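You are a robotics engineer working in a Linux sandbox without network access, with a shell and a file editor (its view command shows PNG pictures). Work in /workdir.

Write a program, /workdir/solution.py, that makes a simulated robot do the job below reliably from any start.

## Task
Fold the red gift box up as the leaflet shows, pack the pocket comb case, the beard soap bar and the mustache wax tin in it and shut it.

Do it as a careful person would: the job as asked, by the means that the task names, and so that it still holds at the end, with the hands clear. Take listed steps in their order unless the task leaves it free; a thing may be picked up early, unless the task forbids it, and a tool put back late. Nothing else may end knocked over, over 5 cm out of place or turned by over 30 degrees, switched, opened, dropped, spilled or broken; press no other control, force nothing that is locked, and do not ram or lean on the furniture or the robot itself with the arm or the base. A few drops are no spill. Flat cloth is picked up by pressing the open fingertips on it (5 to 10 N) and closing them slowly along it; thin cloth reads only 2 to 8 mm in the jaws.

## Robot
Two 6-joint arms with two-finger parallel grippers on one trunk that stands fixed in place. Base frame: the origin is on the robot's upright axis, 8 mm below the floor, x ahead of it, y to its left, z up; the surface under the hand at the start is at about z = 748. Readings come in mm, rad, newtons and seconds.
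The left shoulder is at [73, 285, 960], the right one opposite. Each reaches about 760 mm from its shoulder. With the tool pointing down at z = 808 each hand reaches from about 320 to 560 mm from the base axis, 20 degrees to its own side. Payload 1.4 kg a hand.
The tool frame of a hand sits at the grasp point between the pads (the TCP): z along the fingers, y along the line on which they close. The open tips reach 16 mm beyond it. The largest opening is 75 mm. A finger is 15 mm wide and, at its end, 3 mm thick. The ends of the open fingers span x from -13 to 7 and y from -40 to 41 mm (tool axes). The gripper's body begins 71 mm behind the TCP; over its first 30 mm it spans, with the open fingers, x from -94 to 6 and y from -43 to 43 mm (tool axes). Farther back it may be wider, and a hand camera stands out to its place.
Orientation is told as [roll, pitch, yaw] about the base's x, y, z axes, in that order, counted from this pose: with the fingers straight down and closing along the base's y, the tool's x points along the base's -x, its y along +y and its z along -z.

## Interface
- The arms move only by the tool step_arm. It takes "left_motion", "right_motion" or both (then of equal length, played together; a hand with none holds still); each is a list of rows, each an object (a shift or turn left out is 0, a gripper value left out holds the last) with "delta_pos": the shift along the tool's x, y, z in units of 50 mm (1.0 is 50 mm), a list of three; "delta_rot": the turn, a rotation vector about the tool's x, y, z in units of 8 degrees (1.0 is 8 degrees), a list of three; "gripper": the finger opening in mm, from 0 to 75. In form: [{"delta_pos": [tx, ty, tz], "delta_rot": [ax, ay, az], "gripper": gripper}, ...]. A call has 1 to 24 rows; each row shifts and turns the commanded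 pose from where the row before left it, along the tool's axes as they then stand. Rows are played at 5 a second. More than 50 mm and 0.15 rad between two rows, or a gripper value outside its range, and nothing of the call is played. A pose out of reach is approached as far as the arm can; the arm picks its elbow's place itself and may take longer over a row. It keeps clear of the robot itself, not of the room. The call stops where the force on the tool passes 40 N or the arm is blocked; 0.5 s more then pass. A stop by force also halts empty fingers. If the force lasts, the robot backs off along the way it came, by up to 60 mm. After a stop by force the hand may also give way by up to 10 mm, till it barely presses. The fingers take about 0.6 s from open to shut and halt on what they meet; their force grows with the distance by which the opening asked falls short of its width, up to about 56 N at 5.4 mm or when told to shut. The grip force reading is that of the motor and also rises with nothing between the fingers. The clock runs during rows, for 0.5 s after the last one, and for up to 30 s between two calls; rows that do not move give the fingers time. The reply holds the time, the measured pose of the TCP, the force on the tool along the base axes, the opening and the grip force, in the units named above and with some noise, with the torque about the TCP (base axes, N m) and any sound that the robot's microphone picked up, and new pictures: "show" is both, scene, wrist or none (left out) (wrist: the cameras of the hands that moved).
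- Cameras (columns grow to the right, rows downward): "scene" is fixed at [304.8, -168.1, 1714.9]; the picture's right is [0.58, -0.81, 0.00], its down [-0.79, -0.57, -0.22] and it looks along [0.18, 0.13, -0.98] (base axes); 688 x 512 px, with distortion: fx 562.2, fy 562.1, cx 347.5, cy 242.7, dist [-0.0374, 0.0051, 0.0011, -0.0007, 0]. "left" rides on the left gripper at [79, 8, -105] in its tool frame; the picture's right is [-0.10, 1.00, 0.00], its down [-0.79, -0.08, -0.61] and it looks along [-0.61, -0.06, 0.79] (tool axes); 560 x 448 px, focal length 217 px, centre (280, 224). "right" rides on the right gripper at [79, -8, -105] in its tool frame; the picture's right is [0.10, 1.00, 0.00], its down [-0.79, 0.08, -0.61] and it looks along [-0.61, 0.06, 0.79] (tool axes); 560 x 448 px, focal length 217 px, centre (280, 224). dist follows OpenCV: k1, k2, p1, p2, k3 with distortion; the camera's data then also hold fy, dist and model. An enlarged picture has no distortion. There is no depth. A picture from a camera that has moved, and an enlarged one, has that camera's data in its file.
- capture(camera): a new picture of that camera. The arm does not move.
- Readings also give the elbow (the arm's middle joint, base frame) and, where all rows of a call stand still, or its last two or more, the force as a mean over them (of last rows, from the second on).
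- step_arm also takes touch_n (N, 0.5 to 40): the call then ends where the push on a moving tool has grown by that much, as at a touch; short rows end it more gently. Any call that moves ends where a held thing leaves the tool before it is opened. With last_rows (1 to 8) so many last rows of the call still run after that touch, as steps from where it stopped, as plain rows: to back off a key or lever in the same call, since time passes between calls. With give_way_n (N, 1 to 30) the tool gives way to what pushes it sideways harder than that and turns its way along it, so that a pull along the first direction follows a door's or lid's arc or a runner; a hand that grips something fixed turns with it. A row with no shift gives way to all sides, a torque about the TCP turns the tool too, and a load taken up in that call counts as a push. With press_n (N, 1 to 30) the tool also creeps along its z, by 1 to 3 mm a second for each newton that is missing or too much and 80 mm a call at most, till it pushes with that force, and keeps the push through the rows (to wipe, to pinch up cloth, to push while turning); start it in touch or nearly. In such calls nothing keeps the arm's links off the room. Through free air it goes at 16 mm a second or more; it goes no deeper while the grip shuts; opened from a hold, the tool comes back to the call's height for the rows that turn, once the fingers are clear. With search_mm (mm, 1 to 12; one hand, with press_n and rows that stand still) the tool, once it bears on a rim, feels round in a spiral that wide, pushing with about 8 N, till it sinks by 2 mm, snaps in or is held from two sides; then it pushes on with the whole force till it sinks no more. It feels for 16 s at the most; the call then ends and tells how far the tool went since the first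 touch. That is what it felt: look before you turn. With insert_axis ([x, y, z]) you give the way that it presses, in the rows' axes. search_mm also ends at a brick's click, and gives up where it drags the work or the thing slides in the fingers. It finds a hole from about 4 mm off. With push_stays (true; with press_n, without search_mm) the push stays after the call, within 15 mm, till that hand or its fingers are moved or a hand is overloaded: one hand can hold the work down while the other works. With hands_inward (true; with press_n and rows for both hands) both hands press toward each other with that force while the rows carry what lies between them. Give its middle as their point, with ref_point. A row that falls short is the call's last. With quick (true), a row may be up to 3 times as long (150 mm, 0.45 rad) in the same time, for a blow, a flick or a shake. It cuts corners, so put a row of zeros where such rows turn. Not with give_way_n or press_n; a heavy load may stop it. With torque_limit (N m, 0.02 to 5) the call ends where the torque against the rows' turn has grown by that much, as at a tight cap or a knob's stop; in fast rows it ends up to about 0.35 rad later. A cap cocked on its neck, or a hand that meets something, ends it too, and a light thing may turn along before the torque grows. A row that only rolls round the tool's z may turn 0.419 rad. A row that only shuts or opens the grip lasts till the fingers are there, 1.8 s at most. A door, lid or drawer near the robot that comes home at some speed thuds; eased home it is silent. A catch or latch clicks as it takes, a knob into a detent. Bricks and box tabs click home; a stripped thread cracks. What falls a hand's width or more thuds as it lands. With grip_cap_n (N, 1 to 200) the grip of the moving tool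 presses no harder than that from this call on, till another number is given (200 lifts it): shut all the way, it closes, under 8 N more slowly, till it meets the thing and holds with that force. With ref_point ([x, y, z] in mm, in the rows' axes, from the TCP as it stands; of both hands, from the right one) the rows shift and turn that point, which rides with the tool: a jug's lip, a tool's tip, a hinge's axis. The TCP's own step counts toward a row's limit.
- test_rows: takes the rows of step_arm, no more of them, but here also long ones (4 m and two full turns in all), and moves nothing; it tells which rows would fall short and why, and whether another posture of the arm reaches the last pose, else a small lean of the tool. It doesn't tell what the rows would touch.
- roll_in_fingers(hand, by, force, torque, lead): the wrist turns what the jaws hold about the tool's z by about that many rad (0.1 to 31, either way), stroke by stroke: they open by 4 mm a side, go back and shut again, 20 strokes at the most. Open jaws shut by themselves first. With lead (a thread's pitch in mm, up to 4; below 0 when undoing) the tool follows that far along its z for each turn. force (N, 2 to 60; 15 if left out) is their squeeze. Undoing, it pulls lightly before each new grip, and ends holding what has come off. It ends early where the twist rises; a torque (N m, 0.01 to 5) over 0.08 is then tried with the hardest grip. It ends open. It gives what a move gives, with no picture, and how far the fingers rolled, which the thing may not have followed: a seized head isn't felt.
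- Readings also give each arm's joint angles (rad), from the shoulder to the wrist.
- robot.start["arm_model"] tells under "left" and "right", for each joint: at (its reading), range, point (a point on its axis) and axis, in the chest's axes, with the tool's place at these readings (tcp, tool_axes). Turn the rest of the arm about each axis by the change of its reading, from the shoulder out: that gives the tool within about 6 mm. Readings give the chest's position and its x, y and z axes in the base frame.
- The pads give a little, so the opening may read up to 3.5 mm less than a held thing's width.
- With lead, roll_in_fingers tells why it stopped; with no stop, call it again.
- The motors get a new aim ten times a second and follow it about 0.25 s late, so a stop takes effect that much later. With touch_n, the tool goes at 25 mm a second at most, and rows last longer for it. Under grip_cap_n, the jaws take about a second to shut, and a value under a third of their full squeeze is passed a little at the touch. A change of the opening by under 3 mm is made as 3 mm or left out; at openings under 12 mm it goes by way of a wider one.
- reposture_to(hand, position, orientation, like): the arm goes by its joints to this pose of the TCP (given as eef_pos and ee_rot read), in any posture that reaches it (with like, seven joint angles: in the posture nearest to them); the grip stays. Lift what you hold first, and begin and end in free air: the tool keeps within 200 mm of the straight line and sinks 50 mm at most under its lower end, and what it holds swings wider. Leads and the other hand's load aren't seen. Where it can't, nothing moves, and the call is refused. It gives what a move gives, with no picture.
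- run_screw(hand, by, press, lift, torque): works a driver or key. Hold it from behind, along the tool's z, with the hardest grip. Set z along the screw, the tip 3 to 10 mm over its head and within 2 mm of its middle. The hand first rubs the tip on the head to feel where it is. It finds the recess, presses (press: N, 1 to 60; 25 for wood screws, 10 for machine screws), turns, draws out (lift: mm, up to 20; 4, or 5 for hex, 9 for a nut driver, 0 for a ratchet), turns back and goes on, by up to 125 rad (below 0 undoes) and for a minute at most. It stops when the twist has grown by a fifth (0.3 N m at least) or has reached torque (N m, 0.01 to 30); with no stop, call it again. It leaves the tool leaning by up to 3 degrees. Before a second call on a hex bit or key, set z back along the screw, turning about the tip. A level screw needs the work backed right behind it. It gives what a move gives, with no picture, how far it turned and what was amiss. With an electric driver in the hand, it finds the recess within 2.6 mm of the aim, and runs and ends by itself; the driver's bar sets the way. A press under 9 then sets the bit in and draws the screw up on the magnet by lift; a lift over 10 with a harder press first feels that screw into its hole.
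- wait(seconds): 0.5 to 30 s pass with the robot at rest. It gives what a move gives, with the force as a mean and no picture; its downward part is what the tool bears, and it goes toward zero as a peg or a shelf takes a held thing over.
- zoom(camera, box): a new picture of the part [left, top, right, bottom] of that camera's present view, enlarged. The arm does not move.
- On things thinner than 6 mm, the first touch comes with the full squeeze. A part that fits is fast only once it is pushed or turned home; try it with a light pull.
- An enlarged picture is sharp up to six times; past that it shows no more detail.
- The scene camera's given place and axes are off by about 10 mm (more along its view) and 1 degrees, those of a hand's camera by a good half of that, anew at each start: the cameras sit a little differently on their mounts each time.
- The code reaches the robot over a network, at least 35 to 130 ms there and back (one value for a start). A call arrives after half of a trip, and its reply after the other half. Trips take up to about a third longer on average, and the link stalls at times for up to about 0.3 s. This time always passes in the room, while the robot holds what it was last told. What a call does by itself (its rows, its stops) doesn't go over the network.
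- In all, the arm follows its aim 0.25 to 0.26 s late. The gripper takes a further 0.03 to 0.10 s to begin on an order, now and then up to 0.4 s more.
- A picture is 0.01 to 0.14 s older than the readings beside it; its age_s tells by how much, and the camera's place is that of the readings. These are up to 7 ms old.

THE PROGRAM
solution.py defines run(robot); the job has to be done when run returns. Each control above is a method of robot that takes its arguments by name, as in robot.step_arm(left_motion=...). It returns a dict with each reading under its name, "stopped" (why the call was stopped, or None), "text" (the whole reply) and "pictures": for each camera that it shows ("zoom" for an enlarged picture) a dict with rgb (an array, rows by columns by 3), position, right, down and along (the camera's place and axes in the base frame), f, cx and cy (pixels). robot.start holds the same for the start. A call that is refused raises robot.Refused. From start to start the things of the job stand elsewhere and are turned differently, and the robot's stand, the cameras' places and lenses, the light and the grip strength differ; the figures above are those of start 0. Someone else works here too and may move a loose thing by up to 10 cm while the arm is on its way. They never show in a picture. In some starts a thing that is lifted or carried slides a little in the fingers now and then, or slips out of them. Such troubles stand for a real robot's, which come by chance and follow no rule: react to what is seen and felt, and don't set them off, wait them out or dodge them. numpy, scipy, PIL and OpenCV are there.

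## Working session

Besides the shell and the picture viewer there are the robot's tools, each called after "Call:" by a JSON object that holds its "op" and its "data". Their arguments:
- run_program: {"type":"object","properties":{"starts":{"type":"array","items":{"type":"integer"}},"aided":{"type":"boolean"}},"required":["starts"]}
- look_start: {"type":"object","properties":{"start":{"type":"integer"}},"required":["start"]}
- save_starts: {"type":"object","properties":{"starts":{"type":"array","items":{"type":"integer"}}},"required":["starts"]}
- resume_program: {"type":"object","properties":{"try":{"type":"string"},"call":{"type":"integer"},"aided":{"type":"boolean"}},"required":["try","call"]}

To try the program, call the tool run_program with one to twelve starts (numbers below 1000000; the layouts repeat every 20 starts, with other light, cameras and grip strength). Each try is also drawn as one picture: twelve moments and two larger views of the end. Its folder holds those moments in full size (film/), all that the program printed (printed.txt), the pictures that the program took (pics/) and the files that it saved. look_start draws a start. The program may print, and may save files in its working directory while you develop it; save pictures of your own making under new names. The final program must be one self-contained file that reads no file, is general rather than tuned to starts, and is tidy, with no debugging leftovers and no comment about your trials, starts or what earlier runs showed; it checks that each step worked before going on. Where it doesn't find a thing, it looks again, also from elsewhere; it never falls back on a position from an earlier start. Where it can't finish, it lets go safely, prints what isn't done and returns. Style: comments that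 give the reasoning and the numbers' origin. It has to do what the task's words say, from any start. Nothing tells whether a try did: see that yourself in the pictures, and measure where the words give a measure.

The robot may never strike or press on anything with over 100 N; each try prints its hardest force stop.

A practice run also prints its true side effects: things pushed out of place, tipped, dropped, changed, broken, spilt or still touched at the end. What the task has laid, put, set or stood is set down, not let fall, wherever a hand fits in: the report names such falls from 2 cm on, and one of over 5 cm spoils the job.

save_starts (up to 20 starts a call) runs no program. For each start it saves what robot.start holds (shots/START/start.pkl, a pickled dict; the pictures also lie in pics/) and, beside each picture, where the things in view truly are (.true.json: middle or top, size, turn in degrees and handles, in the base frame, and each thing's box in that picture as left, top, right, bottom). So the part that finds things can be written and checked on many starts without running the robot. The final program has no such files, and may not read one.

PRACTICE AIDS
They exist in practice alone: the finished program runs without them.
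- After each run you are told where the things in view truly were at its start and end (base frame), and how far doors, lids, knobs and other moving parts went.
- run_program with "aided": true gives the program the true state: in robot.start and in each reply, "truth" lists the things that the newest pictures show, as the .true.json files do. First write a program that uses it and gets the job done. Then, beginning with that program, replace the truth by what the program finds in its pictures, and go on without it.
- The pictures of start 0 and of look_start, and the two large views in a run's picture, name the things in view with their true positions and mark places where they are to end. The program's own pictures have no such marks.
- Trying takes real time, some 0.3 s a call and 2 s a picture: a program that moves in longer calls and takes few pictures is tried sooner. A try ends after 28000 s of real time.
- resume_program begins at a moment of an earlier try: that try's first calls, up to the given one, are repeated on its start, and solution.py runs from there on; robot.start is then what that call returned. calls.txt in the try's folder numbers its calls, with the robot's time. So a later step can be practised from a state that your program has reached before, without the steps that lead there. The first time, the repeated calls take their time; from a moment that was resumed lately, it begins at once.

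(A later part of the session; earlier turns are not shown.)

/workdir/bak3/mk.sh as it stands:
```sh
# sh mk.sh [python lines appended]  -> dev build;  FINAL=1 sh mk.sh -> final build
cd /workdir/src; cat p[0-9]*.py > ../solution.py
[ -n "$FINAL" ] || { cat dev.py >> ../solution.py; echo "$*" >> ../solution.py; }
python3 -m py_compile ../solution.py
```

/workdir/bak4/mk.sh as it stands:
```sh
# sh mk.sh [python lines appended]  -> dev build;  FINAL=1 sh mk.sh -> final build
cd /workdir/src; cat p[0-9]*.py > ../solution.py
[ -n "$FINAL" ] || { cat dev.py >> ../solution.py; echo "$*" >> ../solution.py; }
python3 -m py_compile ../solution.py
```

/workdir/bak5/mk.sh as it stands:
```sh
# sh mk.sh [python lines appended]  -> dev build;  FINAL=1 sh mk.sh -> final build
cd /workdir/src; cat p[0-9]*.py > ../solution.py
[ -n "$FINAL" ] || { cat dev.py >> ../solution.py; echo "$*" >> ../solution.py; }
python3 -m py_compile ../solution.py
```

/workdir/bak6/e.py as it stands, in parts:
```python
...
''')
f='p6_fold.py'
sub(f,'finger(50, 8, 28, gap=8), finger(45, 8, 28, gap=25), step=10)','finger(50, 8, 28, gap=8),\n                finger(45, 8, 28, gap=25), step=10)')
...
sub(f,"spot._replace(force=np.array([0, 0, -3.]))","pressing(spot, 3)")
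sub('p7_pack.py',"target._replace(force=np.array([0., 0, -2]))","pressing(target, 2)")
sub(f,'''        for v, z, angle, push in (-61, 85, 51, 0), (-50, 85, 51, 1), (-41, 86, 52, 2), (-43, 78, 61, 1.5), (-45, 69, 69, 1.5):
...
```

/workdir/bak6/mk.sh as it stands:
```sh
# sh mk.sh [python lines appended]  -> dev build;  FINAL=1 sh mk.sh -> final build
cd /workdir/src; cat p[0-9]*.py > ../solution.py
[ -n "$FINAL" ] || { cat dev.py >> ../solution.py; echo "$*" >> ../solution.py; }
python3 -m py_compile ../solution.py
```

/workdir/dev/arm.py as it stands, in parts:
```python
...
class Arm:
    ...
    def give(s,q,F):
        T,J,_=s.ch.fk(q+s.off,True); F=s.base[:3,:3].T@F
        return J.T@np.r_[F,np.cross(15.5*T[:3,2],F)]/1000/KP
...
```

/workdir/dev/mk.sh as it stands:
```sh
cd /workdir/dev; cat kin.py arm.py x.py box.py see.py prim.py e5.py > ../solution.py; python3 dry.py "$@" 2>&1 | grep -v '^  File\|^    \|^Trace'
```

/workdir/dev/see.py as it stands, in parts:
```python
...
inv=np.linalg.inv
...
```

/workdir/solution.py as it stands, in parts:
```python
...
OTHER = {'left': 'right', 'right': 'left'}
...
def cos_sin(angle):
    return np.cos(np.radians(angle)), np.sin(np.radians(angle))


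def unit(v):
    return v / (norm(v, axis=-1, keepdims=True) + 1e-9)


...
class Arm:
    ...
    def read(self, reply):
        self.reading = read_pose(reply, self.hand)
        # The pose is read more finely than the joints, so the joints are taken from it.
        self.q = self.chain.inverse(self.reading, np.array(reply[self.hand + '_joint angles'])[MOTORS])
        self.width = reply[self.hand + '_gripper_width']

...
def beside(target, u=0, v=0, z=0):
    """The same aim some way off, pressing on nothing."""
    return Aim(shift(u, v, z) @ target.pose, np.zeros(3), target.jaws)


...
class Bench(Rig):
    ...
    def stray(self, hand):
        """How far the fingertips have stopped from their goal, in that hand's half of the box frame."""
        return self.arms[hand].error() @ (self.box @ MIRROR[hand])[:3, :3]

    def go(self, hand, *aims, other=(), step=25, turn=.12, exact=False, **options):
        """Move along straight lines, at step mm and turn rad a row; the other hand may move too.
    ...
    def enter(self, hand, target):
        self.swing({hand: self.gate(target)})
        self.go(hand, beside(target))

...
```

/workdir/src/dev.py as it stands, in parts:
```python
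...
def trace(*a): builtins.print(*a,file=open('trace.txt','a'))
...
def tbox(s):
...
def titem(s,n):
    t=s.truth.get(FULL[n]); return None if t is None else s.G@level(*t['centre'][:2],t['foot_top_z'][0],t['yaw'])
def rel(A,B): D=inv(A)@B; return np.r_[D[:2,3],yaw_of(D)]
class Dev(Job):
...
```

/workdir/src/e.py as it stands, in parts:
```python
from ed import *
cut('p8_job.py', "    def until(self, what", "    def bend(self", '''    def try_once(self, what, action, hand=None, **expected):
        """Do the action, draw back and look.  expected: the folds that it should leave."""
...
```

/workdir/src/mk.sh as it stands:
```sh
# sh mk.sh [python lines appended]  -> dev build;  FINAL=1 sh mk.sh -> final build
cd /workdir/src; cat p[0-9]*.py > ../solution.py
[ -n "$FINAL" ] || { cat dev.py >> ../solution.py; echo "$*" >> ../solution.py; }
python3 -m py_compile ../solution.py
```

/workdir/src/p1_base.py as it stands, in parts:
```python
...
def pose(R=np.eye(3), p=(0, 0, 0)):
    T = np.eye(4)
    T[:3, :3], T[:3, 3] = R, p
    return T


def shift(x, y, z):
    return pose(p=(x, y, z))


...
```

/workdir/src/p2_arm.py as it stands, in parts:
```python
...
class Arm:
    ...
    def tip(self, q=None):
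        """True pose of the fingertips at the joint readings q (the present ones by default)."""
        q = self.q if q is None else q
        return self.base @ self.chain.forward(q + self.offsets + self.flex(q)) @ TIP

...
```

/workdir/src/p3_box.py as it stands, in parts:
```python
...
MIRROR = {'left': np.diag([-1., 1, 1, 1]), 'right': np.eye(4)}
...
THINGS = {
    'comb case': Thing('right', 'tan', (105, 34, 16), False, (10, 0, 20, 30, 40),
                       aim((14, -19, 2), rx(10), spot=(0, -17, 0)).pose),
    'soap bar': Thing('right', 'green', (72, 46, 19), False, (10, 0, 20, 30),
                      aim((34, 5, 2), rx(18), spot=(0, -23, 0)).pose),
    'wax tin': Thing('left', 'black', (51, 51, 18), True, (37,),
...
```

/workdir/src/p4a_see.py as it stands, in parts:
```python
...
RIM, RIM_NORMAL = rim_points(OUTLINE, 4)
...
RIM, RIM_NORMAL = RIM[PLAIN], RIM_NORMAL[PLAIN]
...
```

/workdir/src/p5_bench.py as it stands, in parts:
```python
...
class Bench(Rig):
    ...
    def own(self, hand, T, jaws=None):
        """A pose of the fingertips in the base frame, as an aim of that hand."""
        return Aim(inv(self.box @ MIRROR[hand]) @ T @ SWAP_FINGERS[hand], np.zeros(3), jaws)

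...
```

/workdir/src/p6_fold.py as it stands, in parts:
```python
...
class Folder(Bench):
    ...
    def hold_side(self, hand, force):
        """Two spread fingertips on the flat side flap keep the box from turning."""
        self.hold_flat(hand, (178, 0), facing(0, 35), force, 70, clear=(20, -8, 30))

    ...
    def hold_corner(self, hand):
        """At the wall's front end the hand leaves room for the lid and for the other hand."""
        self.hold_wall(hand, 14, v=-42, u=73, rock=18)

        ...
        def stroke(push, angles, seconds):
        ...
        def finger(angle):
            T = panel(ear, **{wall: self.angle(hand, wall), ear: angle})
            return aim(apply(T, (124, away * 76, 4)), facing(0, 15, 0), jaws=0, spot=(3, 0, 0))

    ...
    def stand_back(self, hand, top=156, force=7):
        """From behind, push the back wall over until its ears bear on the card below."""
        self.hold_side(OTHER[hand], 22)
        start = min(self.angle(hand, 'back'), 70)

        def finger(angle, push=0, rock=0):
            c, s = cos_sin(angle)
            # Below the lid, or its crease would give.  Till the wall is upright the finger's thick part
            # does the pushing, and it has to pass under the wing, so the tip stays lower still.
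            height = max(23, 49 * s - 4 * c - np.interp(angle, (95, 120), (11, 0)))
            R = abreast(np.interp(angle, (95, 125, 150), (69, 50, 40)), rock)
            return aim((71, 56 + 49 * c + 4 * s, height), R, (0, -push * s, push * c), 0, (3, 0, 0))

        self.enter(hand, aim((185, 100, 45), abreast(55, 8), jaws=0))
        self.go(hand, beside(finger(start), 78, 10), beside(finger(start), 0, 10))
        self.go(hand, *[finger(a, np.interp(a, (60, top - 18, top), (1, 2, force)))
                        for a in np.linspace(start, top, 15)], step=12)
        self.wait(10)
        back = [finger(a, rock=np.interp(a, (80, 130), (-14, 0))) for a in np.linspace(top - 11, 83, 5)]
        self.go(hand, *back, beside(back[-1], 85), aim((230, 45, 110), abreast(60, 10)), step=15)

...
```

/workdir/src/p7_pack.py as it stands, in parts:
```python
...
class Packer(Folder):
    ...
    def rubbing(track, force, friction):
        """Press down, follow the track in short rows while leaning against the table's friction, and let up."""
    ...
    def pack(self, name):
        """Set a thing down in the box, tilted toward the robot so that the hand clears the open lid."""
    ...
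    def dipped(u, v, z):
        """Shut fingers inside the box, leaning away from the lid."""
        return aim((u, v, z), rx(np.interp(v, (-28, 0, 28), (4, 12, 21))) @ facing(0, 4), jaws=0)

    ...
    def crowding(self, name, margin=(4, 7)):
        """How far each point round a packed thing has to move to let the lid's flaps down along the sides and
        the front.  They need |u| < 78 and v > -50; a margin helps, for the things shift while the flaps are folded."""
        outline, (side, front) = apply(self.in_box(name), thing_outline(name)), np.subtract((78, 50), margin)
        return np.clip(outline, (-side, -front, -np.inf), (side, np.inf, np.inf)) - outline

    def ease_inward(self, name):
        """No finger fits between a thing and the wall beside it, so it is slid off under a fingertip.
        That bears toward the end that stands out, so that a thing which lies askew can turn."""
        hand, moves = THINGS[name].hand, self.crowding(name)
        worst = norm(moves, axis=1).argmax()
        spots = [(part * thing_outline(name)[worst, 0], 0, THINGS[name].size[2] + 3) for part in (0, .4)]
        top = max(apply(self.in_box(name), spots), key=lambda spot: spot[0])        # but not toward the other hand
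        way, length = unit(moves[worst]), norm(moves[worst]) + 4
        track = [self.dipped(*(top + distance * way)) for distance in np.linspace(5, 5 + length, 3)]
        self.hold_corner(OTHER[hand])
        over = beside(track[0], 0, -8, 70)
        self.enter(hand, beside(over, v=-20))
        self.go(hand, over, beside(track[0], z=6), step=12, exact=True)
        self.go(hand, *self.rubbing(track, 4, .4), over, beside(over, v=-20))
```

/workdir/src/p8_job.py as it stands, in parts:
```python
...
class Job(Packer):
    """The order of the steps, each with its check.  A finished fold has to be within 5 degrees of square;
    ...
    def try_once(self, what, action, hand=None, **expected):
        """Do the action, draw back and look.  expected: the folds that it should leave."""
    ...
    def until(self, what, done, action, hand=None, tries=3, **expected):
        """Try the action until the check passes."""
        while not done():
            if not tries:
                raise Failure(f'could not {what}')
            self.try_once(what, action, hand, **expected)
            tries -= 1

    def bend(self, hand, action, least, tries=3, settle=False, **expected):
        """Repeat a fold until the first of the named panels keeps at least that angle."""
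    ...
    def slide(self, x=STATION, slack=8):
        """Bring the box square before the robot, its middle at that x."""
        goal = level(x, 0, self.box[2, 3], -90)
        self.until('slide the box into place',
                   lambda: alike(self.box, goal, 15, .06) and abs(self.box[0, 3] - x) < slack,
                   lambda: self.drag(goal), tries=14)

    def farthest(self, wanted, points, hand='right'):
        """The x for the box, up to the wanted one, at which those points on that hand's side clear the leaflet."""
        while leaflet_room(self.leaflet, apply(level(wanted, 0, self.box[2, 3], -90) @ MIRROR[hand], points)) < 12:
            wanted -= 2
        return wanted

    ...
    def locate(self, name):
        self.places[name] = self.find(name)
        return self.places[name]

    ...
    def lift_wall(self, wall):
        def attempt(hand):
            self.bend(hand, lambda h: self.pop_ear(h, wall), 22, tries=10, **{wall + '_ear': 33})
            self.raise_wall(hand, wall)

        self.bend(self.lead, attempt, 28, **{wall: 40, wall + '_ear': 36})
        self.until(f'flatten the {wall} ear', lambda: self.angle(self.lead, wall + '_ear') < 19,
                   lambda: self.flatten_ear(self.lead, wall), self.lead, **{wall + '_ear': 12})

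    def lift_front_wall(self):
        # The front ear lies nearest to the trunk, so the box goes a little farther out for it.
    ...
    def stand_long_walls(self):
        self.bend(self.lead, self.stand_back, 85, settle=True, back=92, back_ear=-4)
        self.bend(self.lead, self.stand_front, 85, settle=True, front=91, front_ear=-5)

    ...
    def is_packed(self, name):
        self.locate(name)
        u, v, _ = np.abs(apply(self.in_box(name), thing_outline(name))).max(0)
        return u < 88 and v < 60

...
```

```bash
cd /workdir/src; diff <(sed -n '/def stand_back/,/def stand_front/p;/def hold_side/,/def hold_middle/p' ../runs/124_start44/solution.py) <(sed -n '/def stand_back/,/def stand_front/p;/def hold_side/,/def hold_middle/p' p6_fold.py) | grep '^<' | cut -c1-140; cat ed.py
python3 - <<'E'
import re
def sub(f,a,b):
    s=open(f).read(); assert s.count(a)==1,(f,a,s.count(a)); open(f,'w').write(s.replace(a,b))
sub('p6_fold.py','''        def finger(angle, push=0, rock=0):
            c, s = cos_sin(angle)
            # Below the lid, or its crease would give.  Till the wall is upright the finger's thick part
            # does the pushing, and it has to pass under the wing, so the tip stays lower still.
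            height = max(23, 49 * s - 4 * c - np.interp(angle, (95, 120), (11, 0)))
''','''        def finger(angle, push=0):
            c, s = cos_sin(angle)
            # Below the lid, or its crease would give.  Till the wall is upright the finger's thick part
            # has to pass under the wing, so the tip stays lower still.
            height = max(23, 49 * s - 4 * c - np.interp(angle, (95, 120), (11, 0)))
            # That thick part bends the ear in, where it would prop the wall; so the hand rocks back once it has room.
            rock = np.interp(angle, (55, 85, 110, 145), (0, -14, -14, 0))
''')
sub('p6_fold.py','''        back = [finger(a, rock=np.interp(a, (80, 130), (-14, 0))) for a in np.linspace(top - 11, 83, 5)]
''','''        back = [finger(a) for a in np.linspace(top - 11, 83, 5)]
''')
sub('p8_job.py','''        self.bend(self.lead, attempt, 28, **{wall: 40, wall + '_ear': 36})
''','''        self.bend(self.lead, attempt, 28, **{wall: 40, wall + '_ear': 36})
        self.undo_handle(wall)

    def undo_handle(self, wall):
''')
sub('p8_job.py','''        self.bend(self.lead, self.stand_back, 85, settle=True, back=92, back_ear=-4)
''','''        def stand_back(hand):
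            self.undo_handle('back')        # a push that has only shoved the box leaves the ear bent in again
            self.stand_back(hand)

        self.bend(self.lead, stand_back, 85, tries=5, settle=True, back=92, back_ear=-4)
''')
sub('p7_pack.py','''        way, length = unit(moves[worst]), norm(moves[worst]) + 4
        track = [self.dipped(*(top + distance * way)) for distance in np.linspace(5, 5 + length, 3)]
        self.hold_corner(OTHER[hand])
        over = beside(track[0], 0, -8, 70)
        self.enter(hand, beside(over, v=-20))
        self.go(hand, over, beside(track[0], z=6), step=12, exact=True)
        self.go(hand, *self.rubbing(track, 4, .4), over, beside(over, v=-20))
''','''        way, length = unit(moves[worst]), norm(moves[worst]) + 4
        track = [self.dipped(*(top + distance * way)) for distance in np.linspace(5, 5 + length, 3)]
        self.hold_corner(OTHER[hand])
        over, (*stroke, eased, lifted) = beside(track[0], 0, -8, 70), self.rubbing(track, 4, .4)
        self.enter(hand, beside(over, v=-20))
        self.go(hand, over, beside(track[0], z=6), step=12, exact=True)
        self.go(hand, *stroke)
        for more in np.arange(1, 7) * .7:       # the soft joints may take up all of so short a stroke
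            if self.stray(hand) @ way > -2:
                break
            self.go(hand, *[stroke[-1]._replace(force=stroke[-1].force + more * way)] * 2)
        self.go(hand, eased, lifted, over, beside(over, v=-20))
''')
E
python3 dry.py "[(6,385),(6,350),(6,398),(6,385,0,'left')]" | cut -c1-400
```

```text
def sub(f,a,b):
    s=open(f).read(); assert a in s,(f,a); open(f,'w').write(s.replace(a,b))
def cut(f,a,b,new):
    s=open(f).read(); i=s.index(a); j=s.index(b,i) if b else len(s); open(f,'w').write(s[:i]+new+s[j:])
6 stand_back r x385 ahead205[328 232  49] wide303 body113 joint(1, 'stand_back:21', (4)) 
6 stand_back r x350 ahead205[328 231  48] wide303 body92  
6 stand_back r x398 ahead205[328 232  49] wide265 body118 joint(1, 'stand_back:21', (4)) 
6 stand_back l x385 ahead205[-314  232   49] wide309 body113 joint(1, 'stand_back:21', (4)) 
```

```bash
cd /workdir/src; cat > x164.py <<'E'
UNTIL='stand_long_walls'
_run=run
def run(robot):
    b=[t for t in robot.start['truth'] if t['name']=='red gift box'][0]
    if not(b['centre'][1]<-100 or b['yaw']<-111): return _run(robot)
    THINGS['wax tin']=THINGS['wax tin']._replace(berth=shift(9,5,0)@THINGS['wax tin'].berth)
    Dev.hold_corner=lambda s,h:s.hold_side(h,14)
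    _st=Dev.state
    def st(s,h):
        _st(s,h); T,B=titem(s,'wax tin'),tbox(s)
        if s.tag.startswith('ease') and T is not None and B is not None and 'left' in h: trace('TIN',s.calls,rel(B,T)[:2],'tip',s.own('left',s.arms['left'].tip()).pose[:3,3],'stray',s.stray('left'),'F',np.round(inv(s.box@MIRROR['left'])[:3,:3]@s.reply.get('left_wrist_force',(0,0,0)),1))
    Dev.state=st
    def exp(s):
        s.slide(s.farthest(391,RIM),15); s.folding=True; s.locate('wax tin')
        s.until('pack',lambda:s.is_packed('wax tin'),lambda:s.pack('wax tin'))
        for _ in range(2):
            s.locate('wax tin')
            if s.crowding('wax tin').any(): s.try_once('ease',lambda:s.ease_inward('wax tin'))
    Dev.exp=exp; Job.STEPS=('calibrate','clear_table','exp'); _run(robot)
E
sh mk.sh "$(cat x164.py)"
```

```text
(no output)
```

Call:
{"op": "run_program", "data": {"starts": [212,44,50,216,56,177,154], "aided": true}}

```text
start 212: the program ran to its end; ended at 754 s after 445 calls; force stops 0; side effects: none; picture: runs/164_start212/film.png
truly, at the start (base frame, mm): red gift box middle [315.0, -67.0, 743.0], turned -98.0 degrees; pocket comb case middle [261.0, -258.0, 752.0], turned -108.0 degrees; red gift box inside top [319.0, -68.0, 744.0], turned -98.0 degrees; beard soap bar middle [401.0, -245.0, 751.0], turned 18.0 degrees; mustache wax tin middle [325.0, 319.0, 751.0], turned -61.0 degrees; red gift box left wall top middle [335.0, 80.0, 743.0], turned to 0.0 degrees (shut 90.0, open 0.0); red gift box right inner wall middle [290.0, -245.0, 743.0], turned to -0.0 degrees (shut 90.0, open 0.0); red gift box left outer wall middle [331.0, 49.0, 743.0], turned to -0.0 degrees (shut 90.0, open 0.0); red gift box right wall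 top middle [294.0, -214.0, 743.0], turned to -0.0 degrees (shut 90.0, open 0.0); red gift box left inner wall middle [340.0, 111.0, 743.0], turned to 0.0 degrees (shut 90.0, open 0.0); red gift box right outer wall middle [299.0, -183.0, 743.0], turned to -0.0 degrees (shut 90.0, open 0.0); red gift box left front ear middle [247.0, 54.0, 743.0], turned to -0.0 degrees (shut 90.0, open 0.0); red gift box left back ear middle [413.0, 31.0, 743.0], turned to 0.0 degrees (shut 90.0, open 0.0); red gift box right back ear middle [382.0, -188.0, 743.0], turned to 0.0 degrees (shut 90.0, open 0.0); red gift box right front ear middle [217.0, -165.0, 743.0], turned to -0.0 degrees (shut 90.0, open 0.0); red gift box front wall middle [231.0, -55.0, 743.0], turned to 0.0 degrees (shut 90.0, open 0.0)
truly, at the end (base frame, mm): red gift box middle [382.0, 4.0, 743.0], turned -89.0 degrees; pocket comb case middle [413.0, -356.0, 750.0], turned -169.0 degrees; red gift box inside top [386.0, 4.0, 744.0], turned -89.0 degrees; beard soap bar middle [439.0, -434.0, 751.0], turned 18.0 degrees; mustache wax tin middle [401.0, 367.0, 751.0], turned -60.0 degrees; red gift box right inner wall middle [385.0, -176.0, 744.0], turned to 1.2 degrees (shut 90.0, open 0.0); red gift box left inner wall middle [379.0, 183.0, 743.0], turned to 0.4 degrees (shut 90.0, open 0.0); red gift box right front ear middle [326.0, -108.0, 770.0], turned to -3.8 degrees (shut 90.0, open 0.0); red gift box right lid wing middle [438.0, -97.0, 857.0], turned to 0.8 degrees (shut 90.0, open 0.0); red gift box left front ear middle [319.0, 113.0, 770.0], turned to -12.9 degrees (shut 90.0, open 0.0); red gift box left lid wing middle [435.0, 106.0, 857.0], turned to 0.0 degrees (shut 90.0, open 0.0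); red gift box right wall top middle [384.0, -145.0, 743.0], turned to 1.2 degrees (shut 90.0, open 0.0); red gift box left wall top middle [379.0, 153.0, 743.0], turned to -0.4 degrees (shut 90.0, open 0.0); red gift box right outer wall middle [384.0, -114.0, 743.0], turned to 0.0 degrees (shut 90.0, open 0.0); red gift box left outer wall middle [380.0, 121.0, 743.0], turned to 0.0 degrees (shut 90.0, open 0.0); red gift box right back ear middle [441.0, -106.0, 770.0], turned to -3.7 degrees (shut 90.0, open 0.0)
truly, parts that move: red gift box left wall top turns from 90 (shut) to 0 (open) degrees: 0 at the start, -0.4 to 0.6 on the way, -0.4 at the end; red gift box right inner wall turns from 90 (shut) to 0 (open) degrees: -0 at the start, -0 to 1.2 on the way, 1.2 at the end; red gift box left outer wall turns from 90 (shut) to 0 (open) degrees: -0 at the start, -0 to 2.3 on the way, 0 at the end; red gift box right wall top turns from 90 (shut) to 0 (open) degrees: -0 at the start, -0.1 to 1.3 on the way, 1.2 at the end; red gift box left inner wall turns from 90 (shut) to 0 (open) degrees: 0 at the start, 0 to 0.6 on the way, 0.4 at the end; red gift box right outer wall turns from 90 (shut) to 0 (open) degrees: -0 at the start, -0.3 to -0 on the way, 0 at the end; red gift box left front ear turns from 90 (shut) to 0 (open) degrees: -0 at the start, -27.5 to -0 on the way, -12.9 at the end; red gift box left back ear turns from 90 (shut) to 0 (open) degrees: 0 at the start, -27.6 to 0.3 on the way, -12.5 at the end

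start 44: the program ran to its end; ended at 756 s after 467 calls; force stops 0; side effects: none; picture: runs/164_start44/film.png
truly, at the start (base frame, mm): red gift box middle [353.0, -10.0, 736.0], turned -66.0 degrees; pocket comb case middle [558.0, -299.0, 743.0], turned 145.0 degrees; red gift box inside top [357.0, -9.0, 737.0], turned -66.0 degrees; beard soap bar middle [425.0, -281.0, 744.0], turned 122.0 degrees; mustache wax tin middle [389.0, 324.0, 744.0], turned -144.0 degrees; red gift box left outer wall middle [305.0, 97.0, 736.0], turned to -0.0 degrees (shut 90.0, open 0.0); red gift box left wall top middle [292.0, 125.0, 736.0], turned to 0.0 degrees (shut 90.0, open 0.0); red gift box left inner wall middle [279.0, 153.0, 736.0], turned to 0.0 degrees (shut 90.0, open 0.0); red gift box left back ear middle [384.0, 125.0, 736.0], turned to 0.0 degrees (shut 90.0, open 0.0); red gift box left front ear middle [232.0, 56.0, 736.0], turned to -0.0 degrees (shut 90.0, open 0.0); red gift box back wall middle [431.0, 25.0, 736.0], turned to -0.0 degrees (shut 90.0, open 0.0); red gift box left lid wing middle [467.0, 153.0, 736.0], turned to 0.0 degrees (shut 90.0, open 0.0); red gift box front wall middle [276.0, -45.0, 736.0], turned to 0.0 degrees (shut 90.0, open 0.0); red gift box lid middle [507.0, 59.0, 736.0], turned to -0.0 degrees (shut 90.0, open 0.0); red gift box right outer wall middle [402.0, -117.0, 736.0], turned to -0.0 degrees (shut 90.0, open 0.0); red gift box right back ear middle [475.0, -77.0, 736.0], turned to 0.0 degrees (shut 90.0, open 0.0)
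truly, at the end (base frame, mm): red gift box middle [403.0, 0.0, 736.0], turned -90.0 degrees; pocket comb case middle [449.0, -381.0, 743.0], turned 175.0 degrees; red gift box inside top [407.0, 0.0, 737.0], turned -90.0 degrees; mustache wax tin middle [427.0, 360.0, 744.0], turned -144.0 degrees; red gift box left inner wall middle [401.0, 179.0, 736.0], turned to 0.3 degrees (shut 90.0, open 0.0); red gift box right inner wall middle [404.0, -180.0, 737.0], turned to 1.2 degrees (shut 90.0, open 0.0); red gift box left front ear middle [341.0, 109.0, 763.0], turned to -12.6 degrees (shut 90.0, open 0.0); red gift box right front ear middle [346.0, -111.0, 763.0], turned to -3.6 degrees (shut 90.0, open 0.0); red gift box left lid wing middle [456.0, 102.0, 851.0], turned to 0.0 degrees (shut 90.0, open 0.0); red gift box right lid wing middle [457.0, -102.0, 851.0], turned to 0.5 degrees (shut 90.0, open 0.0); red gift box left wall top middle [401.0, 148.0, 736.0], turned to -0.3 degrees (shut 90.0, open 0.0); red gift box right wall top middle [404.0, -149.0, 736.0], turned to 1.2 degrees (shut 90.0, open 0.0); red gift box left outer wall middle [402.0, 117.0, 736.0], turned to 0.0 degrees (shut 90.0, open 0.0); red gift box right outer wall middle [404.0, -118.0, 736.0], turned to 0.0 degrees (shut 90.0, open 0.0); red gift box left back ear middle [463.0, 110.0, 763.0], turned to -12.4 degrees (shut 90.0, open 0.0); red gift box right back ear middle [461.0, -110.0, 763.0], turned to -3.8 degrees (shut 90.0, open 0.0)
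truly, parts that move: red gift box left outer wall turns from 90 (shut) to 0 (open) degrees: -0 at the start, -0 to 2 on the way, 0 at the end; red gift box left wall top turns from 90 (shut) to 0 (open) degrees: 0 at the start, -0.3 to 0 on the way, -0.3 at the end; red gift box left inner wall turns from 90 (shut) to 0 (open) degrees: 0 at the start, 0 to 0.4 on the way, 0.3 at the end; red gift box left back ear turns from 90 (shut) to 0 (open) degrees: 0 at the start, -27.5 to 0.1 on the way, -12.4 at the end; red gift box left front ear turns from 90 (shut) to 0 (open) degrees: -0 at the start, -27.6 to -0 on the way, -12.6 at the end; red gift box back wall turns from 90 (shut) to 0 (open) degrees: -0 at the start, -0 to 152.6 on the way, 90.8 at the end; red gift box left lid wing turns from 90 (shut) to 0 (open) degrees: 0 at the start, 0 to 0 on the way, 0 at the end; red gift box front wall turns from 90 (shut) to 0 (open) degrees: 0 at the start, 0 to 152.4 on the way, 90.6 at the end

start 50: the program ran to its end; ended at 757 s after 466 calls; force stops 0; side effects: none; picture: runs/164_start50/film.png
truly, at the start (base frame, mm): red gift box middle [346.0, 60.0, 749.0], turned -110.0 degrees; pocket comb case middle [451.0, -203.0, 756.0], turned -157.0 degrees; red gift box inside top [350.0, 59.0, 750.0], turned -110.0 degrees; beard soap bar middle [345.0, -346.0, 757.0], turned -72.0 degrees; mustache wax tin middle [405.0, 336.0, 757.0], turned -1.0 degrees; red gift box right inner wall middle [285.0, -108.0, 749.0], turned to 0.0 degrees (shut 90.0, open 0.0); red gift box right back ear middle [387.0, -72.0, 749.0], turned to 0.0 degrees (shut 90.0, open 0.0); red gift box right wall top middle [295.0, -79.0, 749.0], turned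 to 0.0 degrees (shut 90.0, open 0.0); red gift box right outer wall middle [306.0, -50.0, 749.0], turned to -0.0 degrees (shut 90.0, open 0.0); red gift box right lid wing middle [472.0, -94.0, 749.0], turned to 0.0 degrees (shut 90.0, open 0.0); red gift box left front ear middle [306.0, 193.0, 749.0], turned to -0.0 degrees (shut 90.0, open 0.0); red gift box front wall middle [267.0, 89.0, 749.0], turned to 0.0 degrees (shut 90.0, open 0.0); red gift box left outer wall middle [387.0, 171.0, 749.0], turned to -0.0 degrees (shut 90.0, open 0.0); red gift box left wall top middle [398.0, 200.0, 749.0], turned to 0.0 degrees (shut 90.0, open 0.0); red gift box left inner wall middle [408.0, 229.0, 749.0], turned to 0.0 degrees (shut 90.0, open 0.0); red gift box right front ear middle [230.0, -15.0, 749.0], turned to -0.0 degrees (shut 90.0, open 0.0)
truly, at the end (base frame, mm): red gift box middle [393.0, 0.0, 749.0], turned -91.0 degrees; pocket comb case middle [520.0, -343.0, 756.0], turned 173.0 degrees; red gift box inside top [397.0, 0.0, 750.0], turned -91.0 degrees; beard soap bar middle [396.0, -366.0, 757.0], turned -71.0 degrees; mustache wax tin middle [405.0, 336.0, 757.0], turned -1.0 degrees; red gift box right inner wall middle [391.0, -179.0, 750.0], turned to 1.2 degrees (shut 90.0, open 0.0); red gift box left inner wall middle [396.0, 180.0, 749.0], turned to 0.3 degrees (shut 90.0, open 0.0); red gift box right front ear middle [334.0, -109.0, 776.0], turned to -3.8 degrees (shut 90.0, open 0.0); red gift box right lid wing middle [446.0, -102.0, 864.0], turned to 0.8 degrees (shut 90.0, open 0.0); red gift box left front ear middle [334.0, 111.0, 776.0], turned to -12.6 degrees (shut 90.0, open 0.0); red gift box left lid wing middle [449.0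, 101.0, 864.0], turned to 0.0 degrees (shut 90.0, open 0.0); red gift box right wall top middle [391.0, -149.0, 749.0], turned to 1.2 degrees (shut 90.0, open 0.0); red gift box left wall top middle [395.0, 149.0, 749.0], turned to -0.3 degrees (shut 90.0, open 0.0); red gift box right outer wall middle [391.0, -117.0, 749.0], turned to 0.0 degrees (shut 90.0, open 0.0); red gift box left outer wall middle [395.0, 118.0, 749.0], turned to 0.0 degrees (shut 90.0, open 0.0); red gift box right back ear middle [449.0, -111.0, 776.0], turned to -3.8 degrees (shut 90.0, open 0.0)
truly, parts that move: red gift box right inner wall turns from 90 (shut) to 0 (open) degrees: 0 at the start, 0 to 1.2 on the way, 1.2 at the end; red gift box right back ear turns from 90 (shut) to 0 (open) degrees: 0 at the start, -31.4 to 68.5 on the way, -3.8 at the end; red gift box right wall top turns from 90 (shut) to 0 (open) degrees: 0 at the start, -0.1 to 1.3 on the way, 1.2 at the end; red gift box right outer wall turns from 90 (shut) to 0 (open) degrees: -0 at the start, -0.3 to -0 on the way, 0 at the end; red gift box right lid wing turns from 90 (shut) to 0 (open) degrees: 0 at the start, 0 to 0.8 on the way, 0.8 at the end; red gift box left front ear turns from 90 (shut) to 0 (open) degrees: -0 at the start, -27.6 to -0 on the way, -12.6 at the end; red gift box front wall turns from 90 (shut) to 0 (open) degrees: 0 at the start, 0 to 152.3 on the way, 90.6 at the end; red gift box left outer wall turns from 90 (shut) to 0 (open) degrees: -0 at the start, -0 to 2.1 on the way, 0 at the end

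start 216: the program ran to its end; ended at 330 s after 225 calls; force stops 0; side effects: none; picture: runs/164_start216/film.png
truly, at the start (base frame, mm): red gift box middle [409.0, -161.0, 740.0], turned -93.0 degrees; pocket comb case middle [537.0, -378.0, 747.0], turned -38.0 degrees; red gift box inside top [413.0, -161.0, 741.0], turned -93.0 degrees; beard soap bar middle [374.0, -323.0, 751.0], turned -62.0 degrees; mustache wax tin middle [380.0, 244.0, 748.0], turned -89.0 degrees; red gift box right front ear middle [320.0, -266.0, 740.0], turned to -0.0 degrees (shut 90.0, open 0.0); red gift box right wall top middle [401.0, -309.0, 740.0], turned to 0.0 degrees (shut 90.0, open 0.0); red gift box right outer wall middle [403.0, -278.0, 740.0], turned to -0.0 degrees (shut 90.0, open 0.0); red gift box right inner wall middle [399.0, -340.0, 740.0], turned to 0.0 degrees (shut 90.0, open 0.0); red gift box left front ear middle [332.0, -46.0, 740.0], turned to -0.0 degrees (shut 90.0, open 0.0); red gift box left inner wall middle [419.0, 19.0, 740.0], turned to 0.0 degrees (shut 90.0, open 0.0); red gift box front wall middle [325.0, -156.0, 740.0], turned to 0.0 degrees (shut 90.0, open 0.0); red gift box left wall top middle [417.0, -12.0, 740.0], turned to 0.0 degrees (shut 90.0, open 0.0); red gift box right back ear middle [486.0, -275.0, 740.0], turned to -0.0 degrees (shut 90.0, open 0.0); red gift box left outer wall middle [416.0, -43.0, 740.0], turned to -0.0 degrees (shut 90.0, open 0.0); red gift box back wall middle [494.0, -165.0, 740.0], turned to -0.0 degrees (shut 90.0, open 0.0)
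truly, at the end (base frame, mm): red gift box middle [394.0, -5.0, 740.0], turned -90.0 degrees; pocket comb case middle [537.0, -378.0, 747.0], turned -38.0 degrees; red gift box inside top [398.0, -5.0, 741.0], turned -90.0 degrees; mustache wax tin middle [417.0, 44.0, 750.0], turned 1.0 degrees; red gift box right inner wall middle [394.0, -184.0, 740.0], turned to 0.1 degrees (shut 90.0, open 0.0); red gift box left inner wall middle [394.0, 175.0, 740.0], turned to 0.1 degrees (shut 90.0, open 0.0); red gift box right wall top middle [394.0, -153.0, 740.0], turned to -0.1 degrees (shut 90.0, open 0.0); red gift box left wall top middle [394.0, 144.0, 740.0], turned to -0.1 degrees (shut 90.0, open 0.0); red gift box right front ear middle [310.0, -115.0, 740.0], turned to 0.0 degrees (shut 90.0, open 0.0); red gift box right outer wall middle [394.0, -122.0, 740.0], turned to 0.0 degrees (shut 90.0, open 0.0); red gift box left front ear middle [310.0, 106.0, 740.0], turned to 0.0 degrees (shut 90.0, open 0.0); red gift box left outer wall middle [394.0, 113.0, 740.0], turned to 0.0 degrees (shut 90.0, open 0.0); red gift box right back ear middle [477.0, -115.0, 740.0], turned to 0.0 degrees (shut 90.0, open 0.0); red gift box left back ear middle [477.0, 106.0, 740.0], turned to 0.0 degrees (shut 90.0, open 0.0); red gift box front wall middle [309.0, -5.0, 740.0], turned to 0.0 degrees (shut 90.0, open 0.0); red gift box right lid wing middle [564.0, -106.0, 740.0], turned to 0.0 degrees (shut 90.0, open 0.0)
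truly, parts that move: red gift box right front ear turns from 90 (shut) to 0 (open) degrees: -0 at the start, -0 to -0 on the way, 0 at the end; red gift box right wall top turns from 90 (shut) to 0 (open) degrees: 0 at the start, -0.1 to 0 on the way, -0.1 at the end; red gift box right outer wall turns from 90 (shut) to 0 (open) degrees: -0 at the start, -0 to -0 on the way, 0 at the end; red gift box right inner wall turns from 90 (shut) to 0 (open) degrees: 0 at the start, 0 to 0.3 on the way, 0.1 at the end; red gift box left front ear turns from 90 (shut) to 0 (open) degrees: -0 at the start, -0 to -0 on the way, 0 at the end; red gift box left inner wall turns from 90 (shut) to 0 (open) degrees: 0 at the start, 0 to 0.1 on the way, 0.1 at the end; red gift box front wall turns from 90 (shut) to 0 (open) degrees: 0 at the start, 0 to 0 on the way, 0 at the end; red gift box left wall top turns from 90 (shut) to 0 (open) degrees: 0 at the start, -0.1 to 0 on the way, -0.1 at the end

start 56: the program ran to its end; ended at 337 s after 233 calls; force stops 0; side effects: none; picture: runs/164_start56/film.png
truly, at the start (base frame, mm): red gift box middle [409.0, -161.0, 736.0], turned -93.0 degrees; pocket comb case middle [537.0, -378.0, 743.0], turned -38.0 degrees; red gift box inside top [413.0, -161.0, 737.0], turned -93.0 degrees; beard soap bar middle [374.0, -323.0, 747.0], turned -62.0 degrees; mustache wax tin middle [380.0, 244.0, 744.0], turned -89.0 degrees; red gift box left front ear middle [332.0, -46.0, 736.0], turned to -0.0 degrees (shut 90.0, open 0.0); red gift box left wall top middle [417.0, -12.0, 736.0], turned to 0.0 degrees (shut 90.0, open 0.0); red gift box left inner wall middle [419.0, 19.0, 736.0], turned to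 0.0 degrees (shut 90.0, open 0.0); red gift box left outer wall middle [416.0, -43.0, 736.0], turned to -0.0 degrees (shut 90.0, open 0.0); red gift box front wall middle [325.0, -156.0, 736.0], turned to 0.0 degrees (shut 90.0, open 0.0); red gift box right front ear middle [320.0, -266.0, 736.0], turned to -0.0 degrees (shut 90.0, open 0.0); red gift box right inner wall middle [399.0, -340.0, 736.0], turned to 0.0 degrees (shut 90.0, open 0.0); red gift box right wall top middle [401.0, -309.0, 736.0], turned to 0.0 degrees (shut 90.0, open 0.0); red gift box right outer wall middle [403.0, -278.0, 736.0], turned to -0.0 degrees (shut 90.0, open 0.0); red gift box left back ear middle [498.0, -55.0, 736.0], turned to 0.0 degrees (shut 90.0, open 0.0); red gift box right back ear middle [486.0, -275.0, 736.0], turned to -0.0 degrees (shut 90.0, open 0.0)
truly, at the end (base frame, mm): red gift box middle [395.0, 0.0, 736.0], turned -89.0 degrees; pocket comb case middle [537.0, -378.0, 743.0], turned -38.0 degrees; red gift box inside top [399.0, 0.0, 737.0], turned -89.0 degrees; beard soap bar middle [406.0, -434.0, 745.0], turned -2.0 degrees; mustache wax tin middle [417.0, 42.0, 746.0], turned 2.0 degrees; red gift box right inner wall middle [398.0, -180.0, 736.0], turned to 0.2 degrees (shut 90.0, open 0.0); red gift box left inner wall middle [392.0, 179.0, 736.0], turned to 0.1 degrees (shut 90.0, open 0.0); red gift box right wall top middle [398.0, -149.0, 736.0], turned to -0.2 degrees (shut 90.0, open 0.0); red gift box right front ear middle [314.0, -112.0, 736.0], turned to -0.0 degrees (shut 90.0, open 0.0); red gift box left wall top middle [392.0, 149.0, 736.0], turned to -0.1 degrees (shut 90.0, open 0.0); red gift box right outer wall middle [397.0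, -118.0, 736.0], turned to 0.0 degrees (shut 90.0, open 0.0); red gift box left front ear middle [310.0, 109.0, 736.0], turned to 0.0 degrees (shut 90.0, open 0.0); red gift box left outer wall middle [393.0, 117.0, 736.0], turned to 0.0 degrees (shut 90.0, open 0.0); red gift box right back ear middle [480.0, -109.0, 736.0], turned to 0.0 degrees (shut 90.0, open 0.0); red gift box left back ear middle [476.0, 112.0, 736.0], turned to 0.0 degrees (shut 90.0, open 0.0); red gift box front wall middle [310.0, -2.0, 736.0], turned to 0.0 degrees (shut 90.0, open 0.0)
truly, parts that move: red gift box left front ear turns from 90 (shut) to 0 (open) degrees: -0 at the start, -0 to -0 on the way, 0 at the end; red gift box left wall top turns from 90 (shut) to 0 (open) degrees: 0 at the start, -0.1 to 0 on the way, -0.1 at the end; red gift box left inner wall turns from 90 (shut) to 0 (open) degrees: 0 at the start, 0 to 0.1 on the way, 0.1 at the end; red gift box left outer wall turns from 90 (shut) to 0 (open) degrees: -0 at the start, -0 to -0 on the way, 0 at the end; red gift box front wall turns from 90 (shut) to 0 (open) degrees: 0 at the start, 0 to 0 on the way, 0 at the end; red gift box right front ear turns from 90 (shut) to 0 (open) degrees: -0 at the start, -0 to -0 on the way, -0 at the end; red gift box right inner wall turns from 90 (shut) to 0 (open) degrees: 0 at the start, 0 to 0.2 on the way, 0.2 at the end; red gift box right wall top turns from 90 (shut) to 0 (open) degrees: 0 at the start, -0.2 to 0 on the way, -0.2 at the end

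start 177: the program ran to its end; ended at 314 s after 213 calls; force stops 0; side effects: none; picture: runs/164_start177/film.png
truly, at the start (base frame, mm): red gift box middle [336.0, 39.0, 746.0], turned -112.0 degrees; pocket comb case middle [525.0, -216.0, 753.0], turned 118.0 degrees; red gift box inside top [340.0, 38.0, 747.0], turned -112.0 degrees; beard soap bar middle [420.0, -346.0, 755.0], turned 29.0 degrees; mustache wax tin middle [486.0, 344.0, 754.0], turned 87.0 degrees; red gift box left front ear middle [300.0, 173.0, 746.0], turned to -0.0 degrees (shut 90.0, open 0.0); red gift box left outer wall middle [380.0, 148.0, 746.0], turned to -0.0 degrees (shut 90.0, open 0.0); red gift box front wall middle [257.0, 71.0, 746.0], turned to 0.0 degrees (shut 90.0, open 0.0); red gift box left wall top middle [392.0, 177.0, 746.0], turned to 0.0 degrees (shut 90.0, open 0.0); red gift box left inner wall middle [403.0, 206.0, 746.0], turned to 0.0 degrees (shut 90.0, open 0.0); red gift box left back ear middle [455.0, 110.0, 746.0], turned to 0.0 degrees (shut 90.0, open 0.0); red gift box back wall middle [415.0, 7.0, 746.0], turned to -0.0 degrees (shut 90.0, open 0.0); red gift box right inner wall middle [268.0, -127.0, 746.0], turned to 0.0 degrees (shut 90.0, open 0.0); red gift box right wall top middle [280.0, -99.0, 746.0], turned to 0.0 degrees (shut 90.0, open 0.0); red gift box right front ear middle [217.0, -32.0, 746.0], turned to -0.0 degrees (shut 90.0, open 0.0); red gift box right outer wall middle [292.0, -70.0, 746.0], turned to -0.0 degrees (shut 90.0, open 0.0)
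truly, at the end (base frame, mm): red gift box middle [393.0, 0.0, 746.0], turned -91.0 degrees; pocket comb case middle [505.0, -384.0, 753.0], turned 57.0 degrees; red gift box inside top [397.0, 0.0, 747.0], turned -91.0 degrees; beard soap bar middle [420.0, -346.0, 755.0], turned 29.0 degrees; mustache wax tin middle [420.0, 49.0, 756.0], turned 147.0 degrees; red gift box right inner wall middle [392.0, -179.0, 746.0], turned to 0.1 degrees (shut 90.0, open 0.0); red gift box left inner wall middle [395.0, 180.0, 746.0], turned to 0.1 degrees (shut 90.0, open 0.0); red gift box right wall top middle [392.0, -149.0, 746.0], turned to -0.1 degrees (shut 90.0, open 0.0); red gift box left wall top middle [395.0, 149.0, 746.0], turned to -0.1 degrees (shut 90.0, open 0.0); red gift box left front ear middle [311.0, 112.0, 746.0], turned to 0.0 degrees (shut 90.0, open 0.0); red gift box right front ear middle [309.0, -110.0, 746.0], turned to 0.0 degrees (shut 90.0, open 0.0); red gift box left outer wall middle [394.0, 118.0, 746.0], turned to 0.0 degrees (shut 90.0, open 0.0); red gift box right outer wall middle [392.0, -117.0, 746.0], turned to 0.0 degrees (shut 90.0, open 0.0); red gift box right back ear middle [476.0, -111.0, 746.0], turned to 0.0 degrees (shut 90.0, open 0.0); red gift box left back ear middle [478.0, 110.0, 746.0], turned to 0.0 degrees (shut 90.0, open 0.0); red gift box front wall middle [309.0, 1.0, 746.0], turned to 0.0 degrees (shut 90.0, open 0.0)
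truly, parts that move: red gift box left front ear turns from 90 (shut) to 0 (open) degrees: -0 at the start, -0 to -0 on the way, 0 at the end; red gift box left outer wall turns from 90 (shut) to 0 (open) degrees: -0 at the start, -0 to -0 on the way, 0 at the end; red gift box front wall turns from 90 (shut) to 0 (open) degrees: 0 at the start, 0 to 0 on the way, 0 at the end; red gift box left wall top turns from 90 (shut) to 0 (open) degrees: 0 at the start, -0.1 to 0 on the way, -0.1 at the end; red gift box left inner wall turns from 90 (shut) to 0 (open) degrees: 0 at the start, 0 to 0.2 on the way, 0.1 at the end; red gift box left back ear turns from 90 (shut) to 0 (open) degrees: 0 at the start, 0 to 0 on the way, 0 at the end; red gift box back wall turns from 90 (shut) to 0 (open) degrees: -0 at the start, -0 to -0 on the way, 0 at the end; red gift box right inner wall turns from 90 (shut) to 0 (open) degrees: 0 at the start, 0 to 0.1 on the way, 0.1 at the end

start 154: the program ran to its end; ended at 338 s after 224 calls; force stops 0; side effects: none; picture: runs/164_start154/film.png
truly, at the start (base frame, mm): red gift box middle [298.0, -159.0, 742.0], turned -97.0 degrees; pocket comb case middle [478.0, -444.0, 749.0], turned 73.0 degrees; red gift box inside top [302.0, -159.0, 743.0], turned -97.0 degrees; beard soap bar middle [292.0, -422.0, 750.0], turned 68.0 degrees; mustache wax tin middle [326.0, 195.0, 750.0], turned -111.0 degrees; red gift box left wall top middle [315.0, -11.0, 742.0], turned to 0.0 degrees (shut 90.0, open 0.0); red gift box left outer wall middle [311.0, -42.0, 742.0], turned to -0.0 degrees (shut 90.0, open 0.0); red gift box left front ear middle [228.0, -40.0, 742.0], turned to -0.0 degrees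 (shut 90.0, open 0.0); red gift box left inner wall middle [318.0, 19.0, 742.0], turned to 0.0 degrees (shut 90.0, open 0.0); red gift box left back ear middle [393.0, -59.0, 742.0], turned to 0.0 degrees (shut 90.0, open 0.0); red gift box front wall middle [214.0, -149.0, 742.0], turned to 0.0 degrees (shut 90.0, open 0.0); red gift box right outer wall middle [285.0, -276.0, 742.0], turned to -0.0 degrees (shut 90.0, open 0.0); red gift box right wall top middle [281.0, -307.0, 742.0], turned to 0.0 degrees (shut 90.0, open 0.0); red gift box right inner wall middle [278.0, -338.0, 742.0], turned to 0.0 degrees (shut 90.0, open 0.0); red gift box right front ear middle [203.0, -259.0, 742.0], turned to -0.0 degrees (shut 90.0, open 0.0); red gift box right back ear middle [368.0, -278.0, 742.0], turned to 0.0 degrees (shut 90.0, open 0.0)
truly, at the end (base frame, mm): red gift box middle [324.0, -8.0, 742.0], turned -90.0 degrees; pocket comb case middle [478.0, -444.0, 749.0], turned 73.0 degrees; red gift box inside top [328.0, -8.0, 743.0], turned -90.0 degrees; mustache wax tin middle [345.0, 38.0, 752.0], turned -20.0 degrees; red gift box right inner wall middle [323.0, -188.0, 742.0], turned to 0.2 degrees (shut 90.0, open 0.0); red gift box left inner wall middle [324.0, 171.0, 742.0], turned to 0.1 degrees (shut 90.0, open 0.0); red gift box right wall top middle [323.0, -157.0, 742.0], turned to -0.2 degrees (shut 90.0, open 0.0); red gift box left wall top middle [324.0, 140.0, 742.0], turned to -0.1 degrees (shut 90.0, open 0.0); red gift box right outer wall middle [323.0, -126.0, 742.0], turned to 0.0 degrees (shut 90.0, open 0.0); red gift box left outer wall middle [324.0, 109.0, 742.0], turned to 0.0 degrees (shut 90.0, open 0.0); red gift box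 right front ear middle [240.0, -119.0, 742.0], turned to 0.0 degrees (shut 90.0, open 0.0); red gift box right back ear middle [407.0, -119.0, 742.0], turned to 0.0 degrees (shut 90.0, open 0.0); red gift box left front ear middle [241.0, 102.0, 742.0], turned to 0.0 degrees (shut 90.0, open 0.0); red gift box left back ear middle [408.0, 102.0, 742.0], turned to 0.0 degrees (shut 90.0, open 0.0); red gift box right lid wing middle [494.0, -111.0, 742.0], turned to 0.0 degrees (shut 90.0, open 0.0); red gift box left lid wing middle [495.0, 93.0, 742.0], turned to 0.0 degrees (shut 90.0, open 0.0)
truly, parts that move: red gift box left wall top turns from 90 (shut) to 0 (open) degrees: 0 at the start, -0.1 to 0 on the way, -0.1 at the end; red gift box left outer wall turns from 90 (shut) to 0 (open) degrees: -0 at the start, -0 to -0 on the way, 0 at the end; red gift box left front ear turns from 90 (shut) to 0 (open) degrees: -0 at the start, -0 to -0 on the way, 0 at the end; red gift box left inner wall turns from 90 (shut) to 0 (open) degrees: 0 at the start, 0 to 0.1 on the way, 0.1 at the end; red gift box left back ear turns from 90 (shut) to 0 (open) degrees: 0 at the start, 0 to 0 on the way, 0 at the end; red gift box front wall turns from 90 (shut) to 0 (open) degrees: 0 at the start, 0 to 0 on the way, 0 at the end; red gift box right outer wall turns from 90 (shut) to 0 (open) degrees: -0 at the start, -0 to -0 on the way, 0 at the end; red gift box right wall top turns from 90 (shut) to 0 (open) degrees: 0 at the start, -0.2 to 0 on the way, -0.2 at the end
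```

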